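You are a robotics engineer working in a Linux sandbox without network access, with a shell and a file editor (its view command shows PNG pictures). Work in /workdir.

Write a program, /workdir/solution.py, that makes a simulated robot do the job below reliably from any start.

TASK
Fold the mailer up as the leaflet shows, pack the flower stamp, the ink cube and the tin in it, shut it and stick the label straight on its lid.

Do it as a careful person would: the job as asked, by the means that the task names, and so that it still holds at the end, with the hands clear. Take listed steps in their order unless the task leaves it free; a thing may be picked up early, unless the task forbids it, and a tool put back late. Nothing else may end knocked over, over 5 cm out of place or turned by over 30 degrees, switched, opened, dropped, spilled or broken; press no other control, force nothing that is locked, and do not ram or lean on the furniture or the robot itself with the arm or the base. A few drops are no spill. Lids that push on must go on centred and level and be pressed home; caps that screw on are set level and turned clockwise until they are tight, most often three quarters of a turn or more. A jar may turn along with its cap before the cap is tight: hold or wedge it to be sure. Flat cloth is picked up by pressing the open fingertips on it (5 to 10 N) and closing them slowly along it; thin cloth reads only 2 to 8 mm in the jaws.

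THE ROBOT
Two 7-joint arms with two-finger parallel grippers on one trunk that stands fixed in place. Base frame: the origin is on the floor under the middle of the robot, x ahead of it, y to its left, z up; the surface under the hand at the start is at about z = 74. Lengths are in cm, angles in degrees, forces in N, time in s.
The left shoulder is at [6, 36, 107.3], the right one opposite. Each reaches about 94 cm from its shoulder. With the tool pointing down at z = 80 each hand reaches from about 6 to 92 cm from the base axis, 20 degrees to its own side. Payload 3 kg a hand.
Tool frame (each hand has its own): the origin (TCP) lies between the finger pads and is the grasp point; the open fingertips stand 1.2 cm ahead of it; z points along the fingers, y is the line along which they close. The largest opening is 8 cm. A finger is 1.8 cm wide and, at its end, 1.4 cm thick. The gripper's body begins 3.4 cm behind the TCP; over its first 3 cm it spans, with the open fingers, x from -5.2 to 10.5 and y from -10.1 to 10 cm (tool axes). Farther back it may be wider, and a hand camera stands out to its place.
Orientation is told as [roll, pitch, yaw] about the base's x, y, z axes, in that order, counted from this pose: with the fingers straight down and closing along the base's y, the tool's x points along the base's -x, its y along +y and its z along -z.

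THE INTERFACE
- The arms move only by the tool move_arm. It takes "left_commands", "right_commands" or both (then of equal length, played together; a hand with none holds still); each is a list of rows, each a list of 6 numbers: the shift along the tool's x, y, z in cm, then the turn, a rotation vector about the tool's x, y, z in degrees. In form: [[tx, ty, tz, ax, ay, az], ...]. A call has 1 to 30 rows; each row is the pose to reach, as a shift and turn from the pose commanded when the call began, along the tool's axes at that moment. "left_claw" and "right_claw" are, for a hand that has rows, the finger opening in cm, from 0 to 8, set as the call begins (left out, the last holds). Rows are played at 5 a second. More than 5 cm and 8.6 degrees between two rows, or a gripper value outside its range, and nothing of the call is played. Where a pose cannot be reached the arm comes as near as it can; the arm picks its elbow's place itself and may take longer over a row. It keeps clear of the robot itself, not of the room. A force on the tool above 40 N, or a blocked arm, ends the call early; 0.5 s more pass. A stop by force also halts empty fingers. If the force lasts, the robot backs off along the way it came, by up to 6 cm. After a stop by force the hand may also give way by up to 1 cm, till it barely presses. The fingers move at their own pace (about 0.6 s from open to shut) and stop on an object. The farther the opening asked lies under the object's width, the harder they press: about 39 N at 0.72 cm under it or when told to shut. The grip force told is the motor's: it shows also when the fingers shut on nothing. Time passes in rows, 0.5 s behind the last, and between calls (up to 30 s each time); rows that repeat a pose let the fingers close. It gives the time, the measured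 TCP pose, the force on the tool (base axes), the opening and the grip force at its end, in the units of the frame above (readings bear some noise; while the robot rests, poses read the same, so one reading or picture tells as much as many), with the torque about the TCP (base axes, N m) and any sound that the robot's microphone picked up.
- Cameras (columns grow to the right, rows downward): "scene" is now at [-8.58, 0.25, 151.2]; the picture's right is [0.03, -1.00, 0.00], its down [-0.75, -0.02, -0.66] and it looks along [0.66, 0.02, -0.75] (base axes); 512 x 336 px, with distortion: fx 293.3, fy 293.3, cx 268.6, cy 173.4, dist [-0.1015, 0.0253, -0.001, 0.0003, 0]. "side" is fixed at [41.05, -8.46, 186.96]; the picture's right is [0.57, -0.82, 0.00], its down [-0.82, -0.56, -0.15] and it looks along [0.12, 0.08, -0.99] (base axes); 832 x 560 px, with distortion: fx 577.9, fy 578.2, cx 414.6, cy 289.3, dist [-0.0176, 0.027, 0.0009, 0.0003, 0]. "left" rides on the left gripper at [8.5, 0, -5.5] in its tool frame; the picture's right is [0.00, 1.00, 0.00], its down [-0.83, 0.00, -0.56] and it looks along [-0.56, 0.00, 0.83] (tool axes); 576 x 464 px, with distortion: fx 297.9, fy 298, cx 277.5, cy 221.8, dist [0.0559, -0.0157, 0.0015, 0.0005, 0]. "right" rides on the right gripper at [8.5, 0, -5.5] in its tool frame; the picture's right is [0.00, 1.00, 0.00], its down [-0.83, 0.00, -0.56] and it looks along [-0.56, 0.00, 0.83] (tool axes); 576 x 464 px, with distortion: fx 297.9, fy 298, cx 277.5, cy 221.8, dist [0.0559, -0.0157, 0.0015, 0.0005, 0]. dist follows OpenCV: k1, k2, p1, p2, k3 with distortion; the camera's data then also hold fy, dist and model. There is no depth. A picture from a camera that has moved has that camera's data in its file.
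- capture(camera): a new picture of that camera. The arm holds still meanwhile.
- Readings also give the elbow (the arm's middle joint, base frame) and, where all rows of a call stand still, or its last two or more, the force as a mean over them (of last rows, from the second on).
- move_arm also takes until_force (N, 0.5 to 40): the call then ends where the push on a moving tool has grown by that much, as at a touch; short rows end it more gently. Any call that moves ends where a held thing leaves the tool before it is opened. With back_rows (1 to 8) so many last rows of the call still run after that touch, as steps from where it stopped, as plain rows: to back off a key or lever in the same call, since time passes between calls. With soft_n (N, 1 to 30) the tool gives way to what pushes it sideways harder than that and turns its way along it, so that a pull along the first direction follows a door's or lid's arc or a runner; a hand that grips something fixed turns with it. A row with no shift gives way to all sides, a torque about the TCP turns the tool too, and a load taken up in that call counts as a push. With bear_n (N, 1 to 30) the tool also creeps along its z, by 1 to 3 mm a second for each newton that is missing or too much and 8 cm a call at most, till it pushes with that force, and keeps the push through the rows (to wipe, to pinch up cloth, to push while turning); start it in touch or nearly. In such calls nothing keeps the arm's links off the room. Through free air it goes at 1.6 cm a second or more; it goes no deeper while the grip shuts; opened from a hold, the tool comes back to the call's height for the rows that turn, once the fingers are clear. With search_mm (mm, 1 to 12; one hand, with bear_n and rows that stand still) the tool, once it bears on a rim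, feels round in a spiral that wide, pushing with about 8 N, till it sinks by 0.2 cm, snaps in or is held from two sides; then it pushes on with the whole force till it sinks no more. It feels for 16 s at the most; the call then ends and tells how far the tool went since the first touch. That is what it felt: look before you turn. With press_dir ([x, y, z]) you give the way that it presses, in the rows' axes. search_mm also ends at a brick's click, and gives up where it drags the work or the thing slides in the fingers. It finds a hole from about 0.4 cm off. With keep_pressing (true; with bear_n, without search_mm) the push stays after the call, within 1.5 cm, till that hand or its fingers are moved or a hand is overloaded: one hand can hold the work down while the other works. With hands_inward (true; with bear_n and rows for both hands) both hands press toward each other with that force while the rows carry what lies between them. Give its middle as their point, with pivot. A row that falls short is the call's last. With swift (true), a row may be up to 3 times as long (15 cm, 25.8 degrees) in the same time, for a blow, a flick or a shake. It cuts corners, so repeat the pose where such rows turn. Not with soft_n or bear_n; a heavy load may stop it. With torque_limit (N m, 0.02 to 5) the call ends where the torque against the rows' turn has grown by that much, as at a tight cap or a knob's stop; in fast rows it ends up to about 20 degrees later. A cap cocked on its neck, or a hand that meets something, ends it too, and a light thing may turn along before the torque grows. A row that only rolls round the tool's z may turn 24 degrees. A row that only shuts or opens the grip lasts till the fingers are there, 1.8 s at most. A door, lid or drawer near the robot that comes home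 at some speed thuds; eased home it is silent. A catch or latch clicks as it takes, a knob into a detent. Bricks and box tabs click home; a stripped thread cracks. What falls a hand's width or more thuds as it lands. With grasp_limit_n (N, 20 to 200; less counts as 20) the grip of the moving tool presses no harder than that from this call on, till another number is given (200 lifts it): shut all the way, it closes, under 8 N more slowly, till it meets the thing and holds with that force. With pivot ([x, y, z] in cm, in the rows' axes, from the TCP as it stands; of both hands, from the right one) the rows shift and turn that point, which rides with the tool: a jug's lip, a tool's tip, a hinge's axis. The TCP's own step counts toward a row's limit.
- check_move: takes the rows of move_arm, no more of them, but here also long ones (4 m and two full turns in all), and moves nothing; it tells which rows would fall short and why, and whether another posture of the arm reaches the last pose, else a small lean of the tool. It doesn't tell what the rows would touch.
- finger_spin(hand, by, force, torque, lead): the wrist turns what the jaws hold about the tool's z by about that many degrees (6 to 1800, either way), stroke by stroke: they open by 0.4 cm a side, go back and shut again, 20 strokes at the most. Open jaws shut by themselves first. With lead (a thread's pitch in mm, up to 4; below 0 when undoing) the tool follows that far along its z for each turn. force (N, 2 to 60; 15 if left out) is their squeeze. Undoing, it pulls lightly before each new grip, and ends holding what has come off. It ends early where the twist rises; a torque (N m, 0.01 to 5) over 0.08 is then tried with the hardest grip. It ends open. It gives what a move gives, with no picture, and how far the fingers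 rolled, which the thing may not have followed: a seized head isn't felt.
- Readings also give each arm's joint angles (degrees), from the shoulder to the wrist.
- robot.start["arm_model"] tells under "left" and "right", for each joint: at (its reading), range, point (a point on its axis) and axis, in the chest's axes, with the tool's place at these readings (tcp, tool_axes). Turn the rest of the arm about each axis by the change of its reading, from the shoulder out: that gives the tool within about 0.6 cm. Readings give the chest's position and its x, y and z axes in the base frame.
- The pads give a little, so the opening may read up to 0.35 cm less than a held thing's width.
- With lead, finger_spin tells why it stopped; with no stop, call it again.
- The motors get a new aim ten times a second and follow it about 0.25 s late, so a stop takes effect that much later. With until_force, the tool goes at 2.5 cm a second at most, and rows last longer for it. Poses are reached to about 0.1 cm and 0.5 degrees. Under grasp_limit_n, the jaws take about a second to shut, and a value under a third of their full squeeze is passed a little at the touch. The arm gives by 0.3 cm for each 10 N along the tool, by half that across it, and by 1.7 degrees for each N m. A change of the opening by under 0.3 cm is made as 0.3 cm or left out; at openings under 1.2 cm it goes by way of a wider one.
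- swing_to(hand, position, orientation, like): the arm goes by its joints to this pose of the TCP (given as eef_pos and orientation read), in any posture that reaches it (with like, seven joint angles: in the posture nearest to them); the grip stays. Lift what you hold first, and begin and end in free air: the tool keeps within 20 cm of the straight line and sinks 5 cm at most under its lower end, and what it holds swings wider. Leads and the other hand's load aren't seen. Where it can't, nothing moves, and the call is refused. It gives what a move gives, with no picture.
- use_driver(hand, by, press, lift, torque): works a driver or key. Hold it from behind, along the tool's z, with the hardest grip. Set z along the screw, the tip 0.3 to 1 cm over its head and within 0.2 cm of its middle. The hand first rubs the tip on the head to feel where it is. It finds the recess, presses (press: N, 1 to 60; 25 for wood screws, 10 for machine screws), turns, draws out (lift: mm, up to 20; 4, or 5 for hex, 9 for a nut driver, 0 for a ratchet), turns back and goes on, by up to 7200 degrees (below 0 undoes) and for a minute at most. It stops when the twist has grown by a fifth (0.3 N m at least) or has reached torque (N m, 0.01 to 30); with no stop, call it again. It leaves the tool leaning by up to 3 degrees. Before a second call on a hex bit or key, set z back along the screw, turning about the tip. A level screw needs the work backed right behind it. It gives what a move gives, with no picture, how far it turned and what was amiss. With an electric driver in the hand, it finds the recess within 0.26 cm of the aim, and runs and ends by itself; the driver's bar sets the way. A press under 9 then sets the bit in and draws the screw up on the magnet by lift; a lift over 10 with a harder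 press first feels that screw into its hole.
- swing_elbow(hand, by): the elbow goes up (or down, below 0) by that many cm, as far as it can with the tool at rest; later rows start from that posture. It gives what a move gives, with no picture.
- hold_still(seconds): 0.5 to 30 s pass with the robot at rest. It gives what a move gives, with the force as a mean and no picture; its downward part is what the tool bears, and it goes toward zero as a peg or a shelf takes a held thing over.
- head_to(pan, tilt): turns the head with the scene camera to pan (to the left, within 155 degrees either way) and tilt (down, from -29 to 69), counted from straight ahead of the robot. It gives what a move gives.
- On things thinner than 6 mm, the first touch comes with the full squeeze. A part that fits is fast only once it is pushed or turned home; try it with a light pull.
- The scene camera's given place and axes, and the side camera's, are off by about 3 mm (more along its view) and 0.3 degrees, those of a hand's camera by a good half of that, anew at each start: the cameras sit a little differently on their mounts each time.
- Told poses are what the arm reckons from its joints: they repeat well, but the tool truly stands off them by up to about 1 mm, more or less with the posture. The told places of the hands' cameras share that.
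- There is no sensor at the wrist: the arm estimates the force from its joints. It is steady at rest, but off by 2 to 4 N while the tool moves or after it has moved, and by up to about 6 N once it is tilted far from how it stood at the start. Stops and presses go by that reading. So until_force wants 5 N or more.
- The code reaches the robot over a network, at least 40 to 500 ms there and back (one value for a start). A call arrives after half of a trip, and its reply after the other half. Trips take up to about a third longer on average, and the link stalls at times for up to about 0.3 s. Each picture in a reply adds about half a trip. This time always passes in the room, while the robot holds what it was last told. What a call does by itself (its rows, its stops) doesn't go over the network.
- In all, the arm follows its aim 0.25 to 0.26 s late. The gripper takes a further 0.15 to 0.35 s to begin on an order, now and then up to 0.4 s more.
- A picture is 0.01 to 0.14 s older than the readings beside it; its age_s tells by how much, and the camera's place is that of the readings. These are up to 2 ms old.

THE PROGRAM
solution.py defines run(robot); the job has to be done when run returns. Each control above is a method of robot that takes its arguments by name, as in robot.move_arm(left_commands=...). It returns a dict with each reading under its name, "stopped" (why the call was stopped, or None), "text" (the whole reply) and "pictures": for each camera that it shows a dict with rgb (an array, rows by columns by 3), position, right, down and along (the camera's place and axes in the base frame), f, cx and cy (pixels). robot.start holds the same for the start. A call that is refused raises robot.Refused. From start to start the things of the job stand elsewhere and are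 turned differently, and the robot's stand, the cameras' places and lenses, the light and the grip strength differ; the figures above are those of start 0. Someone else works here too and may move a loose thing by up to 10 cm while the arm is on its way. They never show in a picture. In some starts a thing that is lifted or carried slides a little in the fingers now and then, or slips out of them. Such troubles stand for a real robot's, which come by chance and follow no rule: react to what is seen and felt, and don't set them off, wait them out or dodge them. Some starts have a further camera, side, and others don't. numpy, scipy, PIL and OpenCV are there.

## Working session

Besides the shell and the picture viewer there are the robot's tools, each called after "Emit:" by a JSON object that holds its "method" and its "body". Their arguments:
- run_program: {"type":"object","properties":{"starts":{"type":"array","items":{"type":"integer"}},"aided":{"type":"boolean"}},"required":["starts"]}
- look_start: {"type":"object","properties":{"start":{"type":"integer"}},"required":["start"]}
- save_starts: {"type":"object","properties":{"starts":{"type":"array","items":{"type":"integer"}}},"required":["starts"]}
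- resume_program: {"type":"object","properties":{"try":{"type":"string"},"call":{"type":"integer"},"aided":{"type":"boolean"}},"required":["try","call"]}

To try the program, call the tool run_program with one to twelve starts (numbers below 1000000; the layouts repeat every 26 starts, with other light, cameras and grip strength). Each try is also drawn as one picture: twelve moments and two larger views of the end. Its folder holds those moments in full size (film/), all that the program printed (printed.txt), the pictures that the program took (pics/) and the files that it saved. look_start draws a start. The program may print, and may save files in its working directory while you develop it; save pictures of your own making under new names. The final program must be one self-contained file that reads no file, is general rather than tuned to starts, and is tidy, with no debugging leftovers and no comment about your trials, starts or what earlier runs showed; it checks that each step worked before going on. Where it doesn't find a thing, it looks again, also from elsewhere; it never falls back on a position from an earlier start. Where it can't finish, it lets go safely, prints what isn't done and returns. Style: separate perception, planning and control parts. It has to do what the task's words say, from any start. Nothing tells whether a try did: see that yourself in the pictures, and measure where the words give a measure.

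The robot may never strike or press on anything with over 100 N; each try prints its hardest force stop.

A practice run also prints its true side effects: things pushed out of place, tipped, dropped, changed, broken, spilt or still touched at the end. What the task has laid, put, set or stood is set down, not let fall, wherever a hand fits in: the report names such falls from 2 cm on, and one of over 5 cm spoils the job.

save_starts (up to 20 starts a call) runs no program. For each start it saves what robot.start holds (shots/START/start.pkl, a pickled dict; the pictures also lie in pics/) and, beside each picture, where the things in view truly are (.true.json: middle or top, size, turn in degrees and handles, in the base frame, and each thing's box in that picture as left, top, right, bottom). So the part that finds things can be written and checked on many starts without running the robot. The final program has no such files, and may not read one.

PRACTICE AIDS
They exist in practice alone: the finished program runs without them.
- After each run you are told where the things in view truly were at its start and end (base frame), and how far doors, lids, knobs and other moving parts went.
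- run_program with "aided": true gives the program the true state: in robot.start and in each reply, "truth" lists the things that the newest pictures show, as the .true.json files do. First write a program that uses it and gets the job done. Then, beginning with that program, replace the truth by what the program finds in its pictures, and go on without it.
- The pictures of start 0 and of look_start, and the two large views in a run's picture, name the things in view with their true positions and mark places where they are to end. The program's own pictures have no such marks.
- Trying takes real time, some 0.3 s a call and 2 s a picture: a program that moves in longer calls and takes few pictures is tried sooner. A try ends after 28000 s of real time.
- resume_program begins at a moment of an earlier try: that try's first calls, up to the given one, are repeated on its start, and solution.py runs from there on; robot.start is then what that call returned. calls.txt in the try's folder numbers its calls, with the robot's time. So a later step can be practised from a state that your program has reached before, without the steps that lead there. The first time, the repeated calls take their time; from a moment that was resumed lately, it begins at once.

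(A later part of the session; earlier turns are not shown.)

```bash
cd /workdir; wc src/*.py; cat src/e_job.py
```

```text
   143    635   4938 src/a_geo.py
    68    411   3223 src/b_blank.py
   265   1666  13550 src/bb_see.py
   146   1148   8421 src/bc_plan.py
   283   2145  13906 src/bd_poses.py
   180   1061   9743 src/c_ctrl.py
    70    657   6156 src/d_truth.py
   833   4070  39818 src/e_job.py
    17     84    783 src/z_run.py
  2005  11877 100538 total


# ---------------------------------------------------------------------------
# Control: the steps of the job
# ---------------------------------------------------------------------------

HOLD = 21.0                 # the force that holds the work down
SPREAD = 60.0               # degrees by which the elbows are swung outward for most steps
FREE_AIR = 10.0             # the height from which an arm may be swung by its joints
CREASE_TIME = 6.0           # a fold sets while it is held


class Job(Dev):
    """Poses given to go() are in the blank's frame, which `box` places on the table."""

    def __init__(self, robot):
        self.arms = Arms(robot)
        self.correction = Pose()                # of the scene camera's pose
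        self.room = self.board = self.label = None
        self.box, self.angles = None, {}        # the mailer's pose and folds

    # --- Moving

    def go(self, hand, *poses, **options):
        return self.arms.go(hand, *[self.box @ pose for pose in poses], **options)

    def go_both(self, ways, claws=None):
        self.arms.move({hand: [self.box @ pose for pose in way] for hand, way in ways.items()}, claws)

    def here(self, hand):
        return self.box.inverse() @ self.arms.aim[hand]

    def aside(self, hand, like=None):
        return waiting_pose(self.box, hand, like or self.here(hand))

    def swing_aside(self, hand, like=None):
        pose = self.box @ self.aside(hand, like)
        if not self.arms.swing(hand, pose, self.arms.limbs[hand].posture(pose, SPREAD)):
            raise Trouble(f'the {hand} arm could not be swung aside')

    def go_aside(self, hand, *poses, like=None, **options):
        """Goes through these poses to the hand's place aside. An arm that winds itself up in free air goes on by its joints."""
        try:
            self.go(hand, *poses, self.aside(hand, like), **options)
        except Trouble:
            if self.here(hand).p[2] < FREE_AIR:
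                raise
            print('   UNWIND')  #DEV
            self.swing_aside(hand, like)

    def from_aside(self, hand, *poses, spread=SPREAD, **options):
        """Goes through these poses by way of the hand's place aside, where it turns as the last of them is."""
        self.go_aside(hand, like=poses[-1], **options)
        self.arms.set_elbow(hand, spread)
        self.go(hand, *poses, **options)

    def let_go(self, hand):
        self.arms.lift_off(hand)
        self.go_aside(hand, self.here(hand).shifted(10 * Z))

    def draw_back(self):
        """Lets go of any card in the jaws and takes both hands aside, the one that holds the work down last."""
        for hand in sorted(OUTWARD, key=lambda hand: hand in self.arms.pressing):
            if CARD / 2 < self.arms.opening(hand) < 1.2:
                self.arms.grip(hand, 3, grasp_limit_n=200)
            if self.here(hand).p[2] < 20:
                with suppress(Trouble):         # the way up may be barred
                    self.arms.lift_off(hand)
                    self.arms.shift(hand, 10 * Z)
                self.go_aside(hand)

    def persist(self, failure, attempt, worked, tries=3):
        """Makes attempts till a check shows that one has worked."""
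        for _ in range(tries):
            try:
                attempt()
            except Trouble:
                self.report()  #DEV
                self.draw_back()
            if worked():
                return
            print('   RETRY', failure)  #DEV
        raise Trouble(failure)

    # --- Looking

    def view(self, camera):
        picture = self.arms.picture(camera)
        self.keep(camera)  #DEV
        return View(picture, self.correction if camera == 'scene' else Pose())

    def seek(self, name, find):
        """Looks for a thing with the scene camera, turning the head if need be."""
        for head in (None, (15, 50), (-15, 50), (0, 54)):
            if head:
                self.arms.turn_head(*head)
            found = find(self.view('scene'))
            if found:
                return found
        raise Trouble(f'the {name} was not found')

    def refit(self, cameras, guesses=({},)):
        """Reads the mailer's pose anew, with the back wall's lean and the folds that are guessed at. Returns the mismatch."""
        if self.mock(): return self.angles.update(guesses[0]) or 0  #DEV
        free = sorted({*guesses[0], *({'back'} & {*self.angles})})
        self.box, self.angles, mismatch = track_mailer([self.view(camera) for camera in cameras], self.box, self.angles, free, guesses)
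        self.compare(free)  #DEV
        return mismatch

    def look(self, *guesses):
        """Looks at the mailer with the scene camera and, if that doesn't show it well, with all cameras."""
        before = self.box, self.angles
        if self.refit(['scene'], guesses or [{}]) > POOR_FIT:
            self.box, self.angles = before
            self.look_round(*guesses)

    def look_round(self, *guesses):
        self.draw_back()
        self.arms.move(side_views(self.box), {hand: 8 for hand in OUTWARD})
        self.refit(['scene', *OUTWARD], guesses or [{}])

    def seen_folded(self, name, least, expected, failed):
        self.look({name: expected}, {name: failed})
        return self.angles[name] > least

    def survey(self):
        """Finds everything on the table, and sets the scene camera right by what the hand cameras see."""
        arms, apart = self.arms, {hand: [tool((55, 40 * sign, 110), sign * Y)] for hand, sign in OUTWARD.items()}
        arms.move(apart)
        if self.mock(): return self.pretend()  #DEV
        blank = self.seek('blank', find_flat_blank)
        arms.move(side_views(blank))
        self.box = fit_mailer([self.view(hand) for hand in OUTWARD], blank, {}).box
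        self.compare()  #DEV
        self.correction = fit_camera(self.view('scene'), self.box)
        arms.move(apart)
        self.board, self.label = self.seek('board', find_board), self.seek('label', find_fed_label)
        self.room = Room(*find_table_span(self.view('scene')), self.board, self.label)

    def see_board(self):
        if self.mock(): return self.room.set_board(self.board)  #DEV
        self.board = find_board(self.view('scene')) or self.board
        self.room.set_board(self.board)

    # --- Making room

    def clear_board(self):
        """Slides the board aside a little where it lies on the blank or leaves too little room."""
        arms, shift = self.arms, self.room.make_room(self.box)
        if not shift.any():
            return
        on_board = board_hold(self.board)
        on_blank = self.box @ tool((4, 0, CARD + 1), self.box.R.T @ -Y, at=(0, 0, TIP))
        arms.move({'left': [on_board.shifted(14 * Z), on_board.shifted(2 * Z)],
                   'right': [on_blank.shifted(14 * Z), on_blank]}, {'left': 6, 'right': 5})
        with suppress(Trouble):
            arms.press_down('right', 20)
            if not arms.go('left', on_board, step=0.5, until_force=9):
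                arms.touch_down('left')
                arms.bear('left', 9, 4)
                arms.shift('left', shift, step=0.4, bear_n=9)
                self.board = self.board.shifted(shift)
        self.trace(f'board slid {shift}', 'left')  #DEV
        self.draw_back()
        self.look()
        self.see_board()

    # --- Holding the work

    def hold_flap(self, hand):
        """Holds the blank by the flat side flap on the hand's side."""
        if hand not in self.arms.pressing:
            hold = flap_hold(hand)
            self.from_aside(hand, hold.shifted(12 * Z), hold, claw=5.5)
            self.arms.press_down(hand, HOLD)

    def hold_wall(self, hand):
        """Holds the box by pressing on the top of a finished side wall."""
        if hand not in self.arms.pressing:
            hold = wall_hold(hand)
            self.from_aside(hand, off_wall(hand), hold, claw=0)
            self.arms.press_down(hand, HOLD)
            self.trace('wall held', hand)  #DEV

    def leave_wall(self, hand):
        if hand in self.arms.pressing:
            self.arms.lift_off(hand)
            self.go_aside(hand, off_wall(hand))

    def hold_against(self, worker):
        """The other hand holds the work while this one folds its side. The left side is folded first."""
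        self.hold_flap('right') if worker == 'left' else self.hold_wall('left')

    def slide_box(self, hand, goal):
        """Draws the box to a new place by a finished side wall."""
        grip = wall_finger(hand, WIDTH - 0.235, 4.6, across=0)
        outside = grip.shifted(vec(SIDE[hand] * 10, -2, 9))
        self.from_aside(hand, outside, grip.shifted(6 * Z), grip, claw=4)
        self.go(hand, grip, grip, grip, claw=0)
        self.trace('wall taken', hand)  #DEV
        if self.arms.opening(hand) < CARD:
            raise Trouble('the side wall is not in the jaws')
        self.arms.go(hand, goal @ grip.shifted(0.1 * Z), goal @ grip, step=2, swing=4)
        self.box = goal
        self.go(hand, grip, grip, grip, claw=4)
        self.go_aside(hand, grip.shifted(6 * Z), outside)
        self.trace('slid', hand)  #DEV

    def move_box(self, hand, goal):
        def arrived():
            self.look()
            return self.box.near(goal, 2, 5)

        if not self.box.near(goal, 1.5, 4):
            self.persist('the box could not be moved', lambda: self.slide_box(hand, goal), arrived)

    # --- Lifting a flat panel

    def feel_edge(self, hand, on_edge, length, inward, force):
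        """Slides a fingertip along the table against a flat panel's edge till it pushes with that force.
        Returns how far the aim then lies beyond the edge, and its height."""
        arms = self.arms
        touched = arms.touch_down(hand)         # there is no table beside an edge that overhangs it
        floor = self.here(hand).p[2] - TIP if touched else -0.1
        height, out = floor + 0.05, length + 0.5
        self.go(hand, on_edge(length + 0.8, floor + 0.3), on_edge(length + 0.6, floor + 0.1), *[on_edge(out, height)] * 2)
        idle, push = arms.force(hand), 0
        while push < force:
            told = (self.box.inverse() @ arms.pose(hand)).p[2] - TIP
            height += np.clip(floor + 0.03 - told, -0.04, 0.04) + (0.03 if (arms.force(hand) - idle)[2] > 4 else 0)
            out -= 0.25 if push < 3.5 else 0.15
            if out < length - 1.5:
                raise Trouble("a panel's edge was not felt")
            self.go(hand, *[on_edge(out, height)] * 2, step=0.1)
            push = (idle - arms.force(hand)) @ self.box.R @ inward
            if self.mock(): push = (length - out) * 30  #DEV
            else: print(f'   squeeze {length - out:.2f} h{height - floor:.2f} z{(self.box.inverse() @ arms.pose(hand)).p[2] - TIP - floor:.2f} P{push:.0f} Z{(arms.force(hand) - idle)[2]:.0f}')  #DEV
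        self.trace(f'edge beyond {length - out - 0.35:.2f} floor {height:.2f}', hand)  #DEV
        return length - out - 0.35, height

    def lift_edge(self, hand, up, behind, over):
        """Lifts a panel by the edge that the fingertip clings to, as a fingernail would, then folds it from behind."""
        self.go(hand, *up)
        self.trace('64', hand)  #DEV
        self.go(hand, *behind, step=1.5)
        self.trace('behind', hand)  #DEV
        self.go(hand, *over, step=1.5)

    # --- The front and back walls

    def lift_front(self, force):
        arms, (worker, hold, on_edge) = self.arms, front_lift(self.box)
        holder, start = OTHER[worker], on_edge(FRONT + 0.8, 1.0)
        self.trace('to front')  #DEV
        self.go_both({worker: [self.aside(worker, start)], holder: [self.aside(holder, hold)]}, {worker: 0, holder: 0})
        arms.set_elbow(worker, SPREAD)
        arms.set_elbow(holder, SPREAD)
        self.go_both({worker: [start.shifted(vec(0, 1, 7)), start], holder: [hold.shifted(12 * Z), hold]})
        arms.press_down(holder, HOLD)
        self.lift_edge(worker, *edge_ways(on_edge, FRONT, *self.feel_edge(worker, on_edge, FRONT, Y, force), 104))
        arms.wait(3)
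        self.trace('front over', worker)  #DEV
        self.go_aside(worker, self.here(worker).shifted(-6 * Y), start.shifted(7 * Z), like=start, step=3)
        self.let_go(holder)

    def raise_front(self):
        forces = iter((8, 7, 10, 7, 9))
        self.persist('the front wall did not rise', lambda: self.lift_front(next(forces)),
                     lambda: self.seen_folded('front', 40, 55, 10), tries=5)

    def take_front(self, lean):
        """Closes the jaws round the front wall where it leans, which draws the blank under the hand.
        Returns the grip, with the blank lying on the table."""
        grip, ahead = front_grip(lean), -3.7 / np.tan(np.radians(max(self.angles['front'], 40))) * Y
        over = grip.shifted(ahead)
        drawn = min((ahead, ahead / 2, 0 * ahead), key=lambda end: sum(self.room.crowding(self.box @ Pose(v)) for v in (end, end - ahead)))
        low, high = grip.shifted(drawn).backed(-0.7), grip.shifted(drawn + 0.7 * Z)
        self.from_aside('right', over.backed(9), over.backed(4), claw=6)
        self.go('right', over.backed(-0.7), low, step=2)
        self.go('right', *[low] * 4, grip.shifted(drawn), high, high, high, claw=0)
        self.box = self.box @ Pose(drawn)
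        self.trace('pinched', 'right')  #DEV
        if self.arms.opening('right') < CARD / 2:
            raise Trouble('the front wall is not in the jaws')
        self.arms.touch_down('right', 1.8)
        return Pose((*grip.p[:2], self.here('right').p[2]), grip.R)

    def leave_front(self, grip):
        self.go('right', *[grip.shifted(-d * Y) for d in (0, 0.3, 0.7, 1.0, 1.0)], claw=7)
        clear = grip.shifted(-Y).backed(5)
        self.go_aside('right', clear, clear.shifted(vec(3, 0, 5)))
        self.box = self.box @ Pose(0.7 * Y)

    def draw_blank(self, grip, goal):
        frames = [goal] if self.box.near(goal, 5, 8) else self.room.way(self.box, goal)
        self.arms.go('right', *[frame @ grip.shifted(0.4 * Z) for frame in frames], goal @ grip, step=2.5, swing=6)
        self.box = goal
        self.trace('placed', 'right')  #DEV

    def place_blank(self):
        """Draws the blank to the first work place by its front wall."""
        goal = self.room.places()[0]

        def attempt():
            self.trace('to pinch')  #DEV
            grip = self.take_front(0)
            self.draw_blank(grip, goal)
            self.leave_front(grip)

        def arrived():
            self.look({'front': 55})
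            return self.box.near(goal, 4, 10)

        self.persist('the blank could not be drawn into place', attempt, arrived)
        self.see_board()

    def crease_back(self):
< truncated lines 328-519 >
...DEV
            if arms.clicks >= clicks:
                break
            arms.bear(hand, 12, 5, claw=0.9)
        self.go(hand, *[self.here(hand)] * 3, claw=3, grasp_limit_n=200)
        arms.lift_off(hand)
        self.go_aside(hand, self.here(hand).shifted(6 * Z), self.here(hand).shifted(vec(SIDE[hand] * 8, -3, 10)))
        self.trace('released', hand)  #DEV

    def lock_side(self, hand):
        """Rolls a raised side over its ears till both of its tabs have clicked into the base."""
        outer, top, inner, clicks = f'{hand} outer', f'{hand} top', f'{hand} inner', self.arms.clicks + 2

        def attempt():
            self.roll_side(hand)
            self.rock_side(hand, clicks)

        def locked():
            if self.arms.clicks >= clicks:
                self.angles.update({outer: 90, top: 90, inner: 90, 'front': 88})
                return True
            self.look({outer: 60, top: 30, inner: 70}, {outer: 90, top: 90, inner: 90})
            return False

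        self.persist(f'the {hand} side did not lock', attempt, locked, tries=4)

    def fold_side(self, hand):
        self.fold_ears(hand)
        self.raise_side(hand)
        self.lock_side(hand)
        self.let_go('right') if hand == 'left' else self.leave_wall('left')
        self.look()

    # --- Packing

    def see_item(self, name, near, reach):
        """The pose of a thing's top, as the left hand's camera sees it on the board or on the table."""
        if self.mock(): return self.true_item(name)  #DEV
        view = self.view('left')
        item = find_item(view, name, top_at(near, name, self.board), reach)
        item = item and find_item(view, name, top_at(item.p, name, self.board), 6)
        self.compare_item(name, item)  #DEV
        return item

    def locate(self, name, middle):
        """Looks for a thing outside the box, from over that point and then from other places round it."""
        for shift in ((0, 0), (0, -12), (-10, 6), (8, -6), (0, 12)):
            near = vec(*middle[:2] + shift, BOARD_TOP)
            self.arms.go('left', searching_pose(near, self.box))
            self.arms.set_elbow('left', SPREAD - 5)
            item = self.see_item(name, near, 24)
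            if item and not over_base(self.box.inverse() @ item.p):
                return item
        return None

    def has(self, name):
        return abs(self.arms.opening('left') - ITEMS[name].width) < 0.6

    def take(self, name, item):
        """Takes a thing by its top, after a last look from close by. Returns whether the jaws have it."""
        arms, clear = self.arms, 10
        for _ in range(4):
            grip = item_grip(name, item)
            arms.go('left', grip.shifted(clear * Z), grip.shifted(5 * Z), grip.shifted(3 * Z), claw=min(ITEMS[name].width + 2.6, 8))
            self.trace('hover', 'left')  #DEV
            expected, item = item, self.see_item(name, item.p, 13)
            if item is None or self.room.crowds_hand(self.box, item):
                break
            if np.linalg.norm(item.p - expected.p) < 0.8:
                grip = grip.shifted(item.p - expected.p)
                if not arms.go('left', grip.shifted(2.2 * Z), grip, step=0.5, until_force=9):
                    arms.go('left', *[grip] * 3, claw=0)
                    self.trace('gripped', 'left')  #DEV
                    if self.has(name):
                        return True
                    arms.go('left', *[grip] * 3, claw=8)
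                break
            clear = 6
            arms.shift('left', 3 * Z)
        arms.shift('left', 8 * Z)
        return False

    def set_in(self, name):
        """Sets the thing in the jaws into the box. Returns the place where it slipped out of them, if it did."""
        low, raised = in_box(name), self.here('left').shifted(3 * Z)
        over = low.shifted(vec(0, -0.8, 6.5))
        past_wing = raised.shifted(min(-25.5 - raised.p[0], 0) * X) if raised.p[1] > -3 else raised

        def carry(*poses, step):
            if self.has(name):
                self.go('left', *poses, step=step, loaded=True)

        carry(raised, past_wing, beside_box(4.5), step=3)
        self.trace('beside', 'left')  #DEV
        self.refit(['scene'])
        carry(beside_box(8.5).shifted(5 * X), Pose((over.p[0], min(over.p[1], -3.5), over.p[2]), over.R), over, step=2.5)
        carry(low.shifted(2 * Z), step=2.5)
        slipped = None if self.has(name) else self.arms.aim['left'].p
        if slipped is None:
            self.go('left', low, step=0.5, until_force=8)
            self.go('left', *[self.here('left')] * 4, claw=self.arms.opening('left') + 1.0)
        self.trace('opened' if slipped is None else 'SLIPPED', 'left')  #DEV
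        self.go('left', self.here('left').shifted(3 * Z), step=1)
        now = self.here('left')
        if now.p[0] > -20 and now.p[1] > -5:
            self.go('left', Pose((*now.p[:2], 9.5), now.R), Pose((now.p[0], -3.5, 11), over.R), step=3)
            self.go('left', beside_box(12))
        return slipped

    def pack_item(self, name):
        slipped = None
        for _ in range(6):
            self.trace('to ' + name)  #DEV
            item = self.locate(name, self.board.p if slipped is None else slipped)
            if item is None:
                if slipped is not None and over_base(self.box.inverse() @ slipped):
                    return          # it slipped over the box and lies nowhere outside it
                raise Trouble(f'the {name} was not found')
            if self.room.crowds_hand(self.box, item):
                self.go('left', self.aside('left').shifted(10 * Z))
                self.move_box('right', self.room.packing_place(self.box, item.p[None, :2]))
            if self.take(name, item):
                slipped = self.set_in(name)
                if slipped is None:
                    return
        raise Trouble(f'the {name} could not be packed')

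    # --- The lid

    def sweep_wing(self, hand):
        """Sweeps a wing of the upright lid inward from the side, far enough to spring back square."""
        s, start, end = SIDE[hand], wing_push(hand, -25), wing_push(hand, 85)
        self.hold_wall(OTHER[hand])
        self.trace('to wing', hand)  #DEV
        self.from_aside(hand, start.shifted(vec(s * 5, -2, 8)), start.shifted(s * 4 * X), start, spread=0, claw=0)
        self.go(hand, *[wing_push(hand, a) for a in steps(-25, 155, 6)], step=1.5)
        self.arms.wait(CREASE_TIME)
        self.trace('wing 155', hand)  #DEV
        self.go(hand, *[wing_push(hand, a) for a in steps(155, 85, 14)], end.shifted(s * 3 * X), step=1.5)
        self.go_aside(hand, end.shifted(vec(s * 6, -2, 7)))
        self.leave_wall(OTHER[hand])
        self.trace('wing done', hand)  #DEV

    def fold_wing(self, hand):
        wing = f'{hand} wing'

        def folded():
            self.look_round({wing: 85, 'lid': 0}, {wing: 25, 'lid': 0})
            return self.angles[wing] > 70

        self.persist(f"the lid's {wing} is not folded in", lambda: self.sweep_wing(hand), folded)

    def tuck_in(self):
        tilt, onto_edge, crease, lower = tuck_ways('left')
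        start = tilt[0]
        self.trace('to lid', 'left')  #DEV
        self.from_aside('left', start.shifted(vec(-14, -3, 5)), start.shifted(5 * Z), start, claw=0)
        self.go('left', *tilt[1:])
        self.trace('lid 27', 'left')  #DEV
        self.go('left', *onto_edge, step=0.3, swing=2)
        self.trace('on edge', 'left')  #DEV
        self.go('left', *crease, step=0.5, swing=3)
        self.trace('creased', 'left')  #DEV
        self.go('left', *lower[:5], step=0.6, swing=5)
        self.trace('lid 46', 'left')  #DEV
        for pose in lower[5:]:          # the flap follows the finger a little late
            self.go('left', pose, step=0.5)
            self.trace('lower', 'left')  #DEV

    def press_lid(self):
        """Moves the hand that held the side wall onto the lid and presses it home, while the other lets go of the tuck flap."""
        arms, held, tucking = self.arms, self.here('right'), self.here('left')
        self.go('right', held.shifted(vec(0.3, 0, 1.1)), held.shifted(vec(2.5, 0, 1.7)), step=1)
        self.go('right', held.shifted(vec(2.5, 2, 5.7)), on_lid('right', 66).shifted(2.5 * Z), on_lid('right', 66), on_lid('right', 74), step=2)
        self.trace('on lid', 'right')  #DEV
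        self.go('left', tucking.shifted(-1.5 * Y), tucking.shifted(vec(-2, -3, 0.5)), step=0.7)
        self.go('right', *[on_lid('right', angle) for angle in steps(74, 86, 2)])
        self.trace('lid 86', 'right')  #DEV
        arms.bear('right', 12, 10)
        arms.hold_down('right', 12)
        self.go_aside('left', tool(self.here('left').p + vec(-3, 0, 5), -X))
        self.trace('lid pressed', 'right')  #DEV
        self.let_go('right')
        self.trace('shut', 'right')  #DEV

    def shut_lid(self):
        def attempt():
            self.hold_wall('right')
            self.tuck_in()
            self.press_lid()

        def shut():
            self.angles['back'] = 90
            self.look_round({'lid': 90, 'tuck': 90}, {'lid': 68, 'tuck': 105}, {'lid': 45, 'tuck': 55})
            return self.angles['lid'] > 80

        self.persist('the lid does not stay shut', attempt, shut, tries=1)

    # --- The label

    def see_label(self):
        """Looks at the label on its feeder from close by."""
        for height, slant in ((14, 15), (22, 25), (18, 5)):
            self.arms.go('right', looking(self.label.p, vec(-0.5, -1, 0), height, slant))
            self.arms.set_elbow('right', 0)
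            if self.mock(): return self.true_item('label')  #DEV
            label = find_label(self.view('right'), self.label)
            self.compare_item('label', label)  #DEV
            if label:
                return label
        raise Trouble('the label was not found')

    def peel_label(self, hand, label, joints):
        """Pinches the label's free end from the front and peels it off the feeder."""
        arms, out = self.arms, -label.R[:, 1]
        under, grip = label_pinch(label, -2.6, 0.2), label_pinch(label, -2.6, 0.95)
        arms.grip(hand, 2.6)
        if not arms.swing(hand, under.shifted(2 * out + 14 * Z), joints):
            raise Trouble('the label is out of reach')
        self.items = ['label']; self.trace('swung', hand)  #DEV
        arms.go(hand, under.shifted(3 * out + 2 * Z), under.shifted(2.5 * out), step=2.5)
        arms.go(hand, under, grip, step=0.8)
        self.trace('at label', hand)  #DEV
        arms.go(hand, *[grip] * 4, claw=0)
        self.trace('pinched', hand)  #DEV
        arms.go(hand, *[label_peel(label, length) for length in steps(0, 5.8, 0.38)])
        arms.shift(hand, 8 * Z, step=2)
        self.trace('peeled', hand); self.snap(hand, 'peeled')  #DEV

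    def fetch_label(self):
        """Brings the label over the lid. Returns the hand that has it."""
        for _ in range(3):
            self.go_both({hand: [self.aside(hand)] for hand in OUTWARD})
            label = self.see_label()
            hand, pinching, laying = label_hand(label)
            if hand == 'left':
                self.arms.go('right', tool((50, -62, 108), -X))
            self.peel_label(hand, label, pinching)
            if not self.arms.swing(hand, self.box @ label_laid(6).shifted(8 * Z), laying):
                raise Trouble('the lid is out of reach')
            if self.mock(): return hand  #DEV
            left_behind = find_fed_label(self.view('scene'))
            if not (left_behind and left_behind.near(label, 2, 15)):
                return hand
            print('   RETRY label')  #DEV
        raise Trouble('the label did not come off its feeder')

    def lay_label(self, hand):
        """Lays the label on the lid from its far end on. The other hand pins it while the first lets go, then presses it on."""
        arms, other = self.arms, OTHER[hand]
        s, low, pin = SIDE[other], THICK * np.sin(np.radians(LABEL_LEAN)) + 0.25, label_pin(other)
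        self.go(hand, label_laid(6).shifted(Z), step=2)
        self.trace('over lid', hand)  #DEV
        self.go(hand, *[label_laid(height) for height in steps(6, low, 0.28)])
        self.trace('laid', hand)  #DEV
        self.from_aside(other, pin.shifted(vec(s * 12, 3, 6)), pin, claw=0)
        arms.press_down(other, 8)
        self.trace('pinned', other)  #DEV
        free = label_laid(low).shifted(0.45 * Z)
        self.go(hand, free, free, free, claw=1.2)
        self.go(hand, free.shifted(-3.5 * Y), step=0.4)
        self.trace('drawn', hand)  #DEV
        self.go(hand, free.shifted(vec(0, -4.5, 3.5)), free.shifted(vec(-s * 3, -3, 7)))
        self.swing_aside(hand, like=tool(Z, -Y))
        arms.lift_off(other)
        for y in (2.7, 0, -2.7):
            dab = tool((LABEL_X, y, LID_TOP + 1), -Y, at=(0, 0, TIP))
            self.go(other, dab.shifted(1.5 * Z), dab, claw=2)
            arms.touch_down(other, 1.8)
            arms.bear(other, 10, 4)
            self.trace('dabbed', other)  #DEV
            arms.lift_off(other)

    def check_label(self, hand):
        place = self.box @ Pose((LABEL_X, 0, LID_TOP))
        for height in (12, 20):
            self.go(hand, looking(vec(LABEL_X, 0, LID_TOP), -Y, height, 22), claw=8)
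            if self.mock(): return  #DEV
            label = find_label(self.view(hand), place)
            self.compare_item('label', label); self.trace('stuck', hand); print('   label at', label and ((place.inverse() @ label).p, (place.inverse() @ label).yaw))  #DEV
            if label and label.near(place, 2, 8):
                return
        raise Trouble('the label is not seen straight on the lid')

    # --- The whole job

    def fold_mailer(self):
        self.survey()
        self.clear_board()
        self.raise_front()
        self.place_blank()
        self.raise_back()
        self.stand_walls()
        self.fold_side('left')
        self.move_box('left', self.room.places()[1])
        self.fold_side('right')

    def pack(self):
        self.move_box('right', self.room.packing_place(self.box, self.room.items))
        self.items = list(ITEMS)  #DEV
        for name in ITEMS:
            self.pack_item(name)
        self.items = 0  #DEV
        self.go_aside('left')
        self.look()

    def shut(self):
        self.move_box('right', self.room.places()[1])
        self.fold_wing('right')
        self.fold_wing('left')
        self.shut_lid()

    def stick_label(self):
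        hand = self.fetch_label()
        self.lay_label(hand)
        self.check_label(OTHER[hand])

    def give_up(self):
        """Sets down what the left hand may carry, and takes both hands off the work."""
        arms = self.arms
        if any(self.has(name) for name in ITEMS) and arms.gripping('left'):
            arms.shift('left', (TABLE + 1.9 - arms.aim['left'].p[2]) * Z, step=0.5, until_force=8)
            arms.grip('left', arms.opening('left') + 1.5)
        if self.box is not None:
            self.draw_back()
```

```bash
cd /workdir; sed -n 326,522p src/e_job.py
```

```text
        arms.wait(CREASE_TIME)
        self.trace('over', 'right')  #DEV
        self.go('right', *way[-2:-6:-1], step=2.5)
        arms.lift_off('left')
        self.go_aside('left', hold.shifted(vec(-2, 2, 3)), hold.shifted(vec(-18, 3, 14)))
        self.trace('unpressed')  #DEV
        self.go('right', *way[-6::-1], grip.shifted(0.5 * Z), step=2.5)
        self.trace('down')  #DEV
        self.leave_front(grip.shifted(0.5 * Z))

    def raise_back(self):
        def risen():
            self.look({'front': 42, 'back': 50}, {'front': 52, 'back': 5})
            return self.angles['back'] > 35

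        self.persist('the back wall did not rise', self.crease_back, risen)

    def overfold_front(self):
        """Folds the front wall so far that it springs back to upright."""
        self.hold_flap('left')
        start, away = front_push(25, 0).shifted(-0.7 * Y), front_push(100, 8).shifted(-2 * Y)
        self.trace('to deep front')  #DEV
        self.from_aside('right', righted(start.shifted(5 * Z), 1), start, claw=0)
        self.go('right', *[front_push(a, 0) for a in steps(25, 75, 9)], step=1.5)
        self.go('right', *[front_push(75, opening) for opening in (2, 5, 8, 8)], claw=8)
        self.go('right', *[front_push(a, 8) for a in steps(75, 146, 9)], step=1.5)
        self.arms.wait(CREASE_TIME)
        self.trace('deep front', 'right')  #DEV
        self.go('right', *[front_push(a, 8) for a in steps(146, 100, 12)], away, righted(away.shifted(5 * Z), 1), step=2.5)
        self.go_aside('right', like=behind_tuck(34), claw=0)

    def overfold_back(self):
        self.hold_flap('left')
        start, free = behind_tuck(34).shifted(Y), behind_tuck(55)
        self.trace('to deep back')  #DEV
        self.from_aside('right', self.aside('right', start).shifted(4 * Z), start.shifted(vec(8, -2, 15)), start.shifted(12 * Z), start, claw=0)
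        self.go('right', *[behind_tuck(a) for a in steps(34, 85, 6)], step=3)
        self.go('right', back_push(84), step=2)
        self.trace('B88', 'right')  #DEV
        self.go('right', *[back_push(a) for a in steps(88, 148, 7.5)], step=1.2)
        self.arms.wait(CREASE_TIME)
        self.trace('deep back', 'right')  #DEV
        self.go('right', *[back_push(a) for a in steps(148, 88, 10)], back_push(88).shifted(1.5 * Y), step=1.5)
        self.go_aside('right', behind_tuck(80).shifted(1.5 * Y), free, free.shifted(vec(2, 0, 11)), free.shifted(vec(20, -5, 12)))
        self.let_go('left')
        self.trace('away')  #DEV

    def stand_walls(self):
        self.persist('the front wall does not stand', self.overfold_front, lambda: self.seen_folded('front', 60, 85, 45))
        self.angles['front'] = 85
        self.persist('the back wall does not stand', self.overfold_back, lambda: self.seen_folded('back', 72, 85, 52))

    # --- The ears

    def crease_ear(self, hand, wall):
        self.trace(f'at {wall} ear', hand)  #DEV
        self.go(hand, *[ear_push(hand, wall, a) for a in (*steps(-16, 60, 7), *steps(60, 153, 11))], step=1.5)
        self.arms.wait(CREASE_TIME)
        self.trace(f'deep {wall} ear', hand)  #DEV
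        self.go(hand, *[ear_push(hand, wall, a) for a in steps(153, 66, 14)], step=1.5)
        self.trace(f'{wall} ear back', hand)  #DEV

    def crease_ears(self, hand):
        s, back, front = SIDE[hand], ear_push(hand, 'back', -16), ear_push(hand, 'front', -16)
        self.hold_against(hand)
        self.from_aside(hand, back.shifted(vec(s * 4, -1, 11)), back.shifted(vec(s * 3, 0, 4)), claw=EAR_OPENING)
        self.go(hand, back, step=2)
        self.crease_ear(hand, 'back')
        self.go_aside(hand, *[righted(self.here(hand).shifted(vec(s * x, y, z)), share)
                              for x, y, z, share in ((2, -1, 5, 0), (2, -6, 8, 0.5), (10, -6, 14, 1))], like=front)
        self.from_aside(hand, front.shifted(vec(s * 8, 0, 11)), front.shifted(8 * Z), front, spread=0)
        self.crease_ear(hand, 'front')
        self.go_aside(hand, self.here(hand).shifted(vec(0, -1, 7)), self.here(hand).shifted(vec(s * 14, -3, 13)))
        if hand == 'left':
            self.right_walls(hand)
        self.trace('ears done')  #DEV

    def right_walls(self, hand):
        """Pushes the back and front walls upright again, as long as no side wall holds them."""
        out, start = SIDE[hand] * X, behind_wing(hand, 62)
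        self.from_aside(hand, start.shifted(5 * out + vec(0, -3, 2)), start.shifted(4 * out), start, claw=8)
        self.go(hand, *[behind_wing(hand, a) for a in (80, 93, 93, 93)], step=1.2)
        self.go(hand, behind_wing(hand, 80), behind_wing(hand, 80).shifted(5 * out), step=2)
        self.go(hand, before_front(hand, 3.5, 9), before_front(hand, 3.5), claw=EAR_OPENING)
        self.go(hand, *[before_front(hand, -0.1)] * 3, before_front(hand, 1.5), step=1.2)
        self.go_aside(hand, before_front(hand, 1.5, 9), before_front(hand, -2, 14).shifted(14 * out))

    def fold_ears(self, hand):
        ears = f'{hand} front ear', f'{hand} back ear'

        def folded():
            self.look(dict.fromkeys(ears, 90), dict.fromkeys(ears, 20))
            return min(self.angles[ear] for ear in ears) > 50

        self.persist(f'the {hand} ears are not folded in', lambda: self.crease_ears(hand), folded)

    # --- The side walls

    def lift_flap(self, hand, force):
        """Lifts a side flap's inner wall off the table and creases it. The feel of its edge tells the box's place best."""
        s = SIDE[hand]

        def on_edge(out, height):
            return wall_finger(hand, FLAP_EDGE - FLAP + out, height)

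        start = on_edge(FLAP + 0.8, 1.0)
        self.from_aside(hand, start.shifted(12 * Z), start, claw=0)
        ways = edge_ways(on_edge, FLAP, *self.feel_edge(hand, on_edge, FLAP, -s * X, force), 128)
        error = (self.box.inverse() @ self.arms.pose(hand)).p[0] - on_edge(FLAP - 0.23, 0).p[0]
        self.lift_edge(hand, *ways)
        self.arms.wait(1.5)
        self.trace(f'over, felt {error:.2f}', hand)  #DEV
        over = self.here(hand)
        self.go(hand, over.shifted(vec(s * 3, 0, 0.5)), over.shifted(vec(s * 5, 0, 4.5)), step=2.5)
        self.box = self.box @ Pose(np.clip(error, -0.5, 0.5) * X)
        self.trace('inner up', hand)  #DEV

    def draw_side_up(self, hand):
        """Pinches the inner wall and draws the outer wall up by it."""
        grip, top = inner_grip(hand, 4), inner_grip(hand, 88)
        over = grip.shifted(SIDE[hand] * 1.2 * X)
        self.go(hand, over.backed(4.5), over.backed(4.5), claw=7)
        self.go(hand, over, grip, step=2)
        self.go(hand, *[grip] * 4, claw=0, grasp_limit_n=20)
        self.trace('pinched', hand)  #DEV
        if self.arms.opening(hand) < CARD / 2:
            raise Trouble('the inner wall is not in the jaws')
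        self.go(hand, *[inner_grip(hand, a) for a in (*steps(4, 30, 4), *steps(30, 88, 6))])
        self.arms.wait(2)
        self.trace('88', hand)  #DEV
        if self.arms.opening(hand) < CARD / 2:
            raise Trouble('the inner wall slipped out of the jaws')
        self.go(hand, top, top, top, claw=4.8, grasp_limit_n=200)
        self.go(hand, wall_finger(hand, 6.5, 14, 4.8), wall_finger(hand, 13.5, 13.5, 4.8, 20), step=2.5)
        self.trace('free', hand)  #DEV

    def raise_side(self, hand):
        outer, inner, forces = f'{hand} outer', f'{hand} inner', iter((7, 5.5, 9, 7, 11))

        def attempt():
            self.hold_against(hand)
            if self.angles.get(inner, 0) < 45:
                self.lift_flap(hand, next(forces))
            self.draw_side_up(hand)
            self.angles.update({outer: 50, inner: 52})

        def risen():
            if self.angles.get(outer, 0) < 30:
                self.look({outer: 0, inner: 5}, {outer: 0, inner: 66}, {outer: 45, inner: 55})
            return self.angles[outer] >= 30

        self.persist(f'the {hand} side did not rise', attempt, risen, tries=5)

    def roll_side(self, hand):
        """One finger holds the outer wall up, the other folds the inner wall down; then they squeeze both."""
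        self.hold_against(hand)
        self.arms.set_elbow(hand, SPREAD)
        self.go(hand, behind_side(hand, 20, 9, 5.0, 40), behind_side(hand, 17, 3.9, 5.0, 40), claw=5.0, step=3, grasp_limit_n=200)
        self.go(hand, side_push(hand, 45), step=1)
        self.go(hand, *[side_push(hand, a) for a in steps(45, 90, 8)])
        self.trace('raised 90', hand)  #DEV
        self.go(hand, behind_side(hand, WIDTH, 5.0, 5.0), swing=4)
        self.trace('upright', hand)  #DEV
        self.go(hand, behind_side(hand, WIDTH, 3.8, 5.0), step=0.4)
        self.trace('down', hand)  #DEV
        for opening, height in ((4.0, 3.2), (3.2, 2.8), (2.4, 2.55), (1.6, 2.4), (0.9, 2.4)):
            self.go(hand, behind_side(hand, WIDTH, height, opening), claw=opening)
        self.trace('rolled', hand)  #DEV
        self.go(hand, behind_side(hand, WIDTH, 1.85, 0.9), step=0.1)

    def rock_side(self, hand, clicks):
        """With the double wall between the fingers, rocks the hand till so many clicks have been heard."""
        arms = self.arms
        arms.bear(hand, 20, 6)
        self.trace('pressed', hand)  #DEV
        for rock in (6, 8, 10):
            arms.bear(hand, 12, 6)
            for degrees, swing in ((rock, 0.4), (-rock, 1.5)):
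                pose = self.here(hand)
                self.go(hand, pose.turned(pose @ vec(0, 0, -PALM), Y, -SIDE[hand] * degrees), swing=swing, bear_n=12)
                self.trace(f'rocked {degrees}', hand)  #DEV
            arms.bear(hand, 12, 8, claw=0, grasp_limit_n=20)
            self.trace('squeezed', hand)  #DEV
            if self.mock(): arms.clicks += 2  #DEV
            if arms.clicks >= clicks:
                break
            arms.bear(hand, 12, 5, claw=0.9)
        self.go(hand, *[self.here(hand)] * 3, claw=3, grasp_limit_n=200)
        arms.lift_off(hand)
        self.go_aside(hand, self.here(hand).shifted(6 * Z), self.here(hand).shifted(vec(SIDE[hand] * 8, -3, 10)))
        self.trace('released', hand)  #DEV

    def lock_side(self, hand):
        """Rolls a raised side over its ears till both of its tabs have clicked into the base."""
        outer, top, inner, clicks = f'{hand} outer', f'{hand} top', f'{hand} inner', self.arms.clicks + 2

        def attempt():
```

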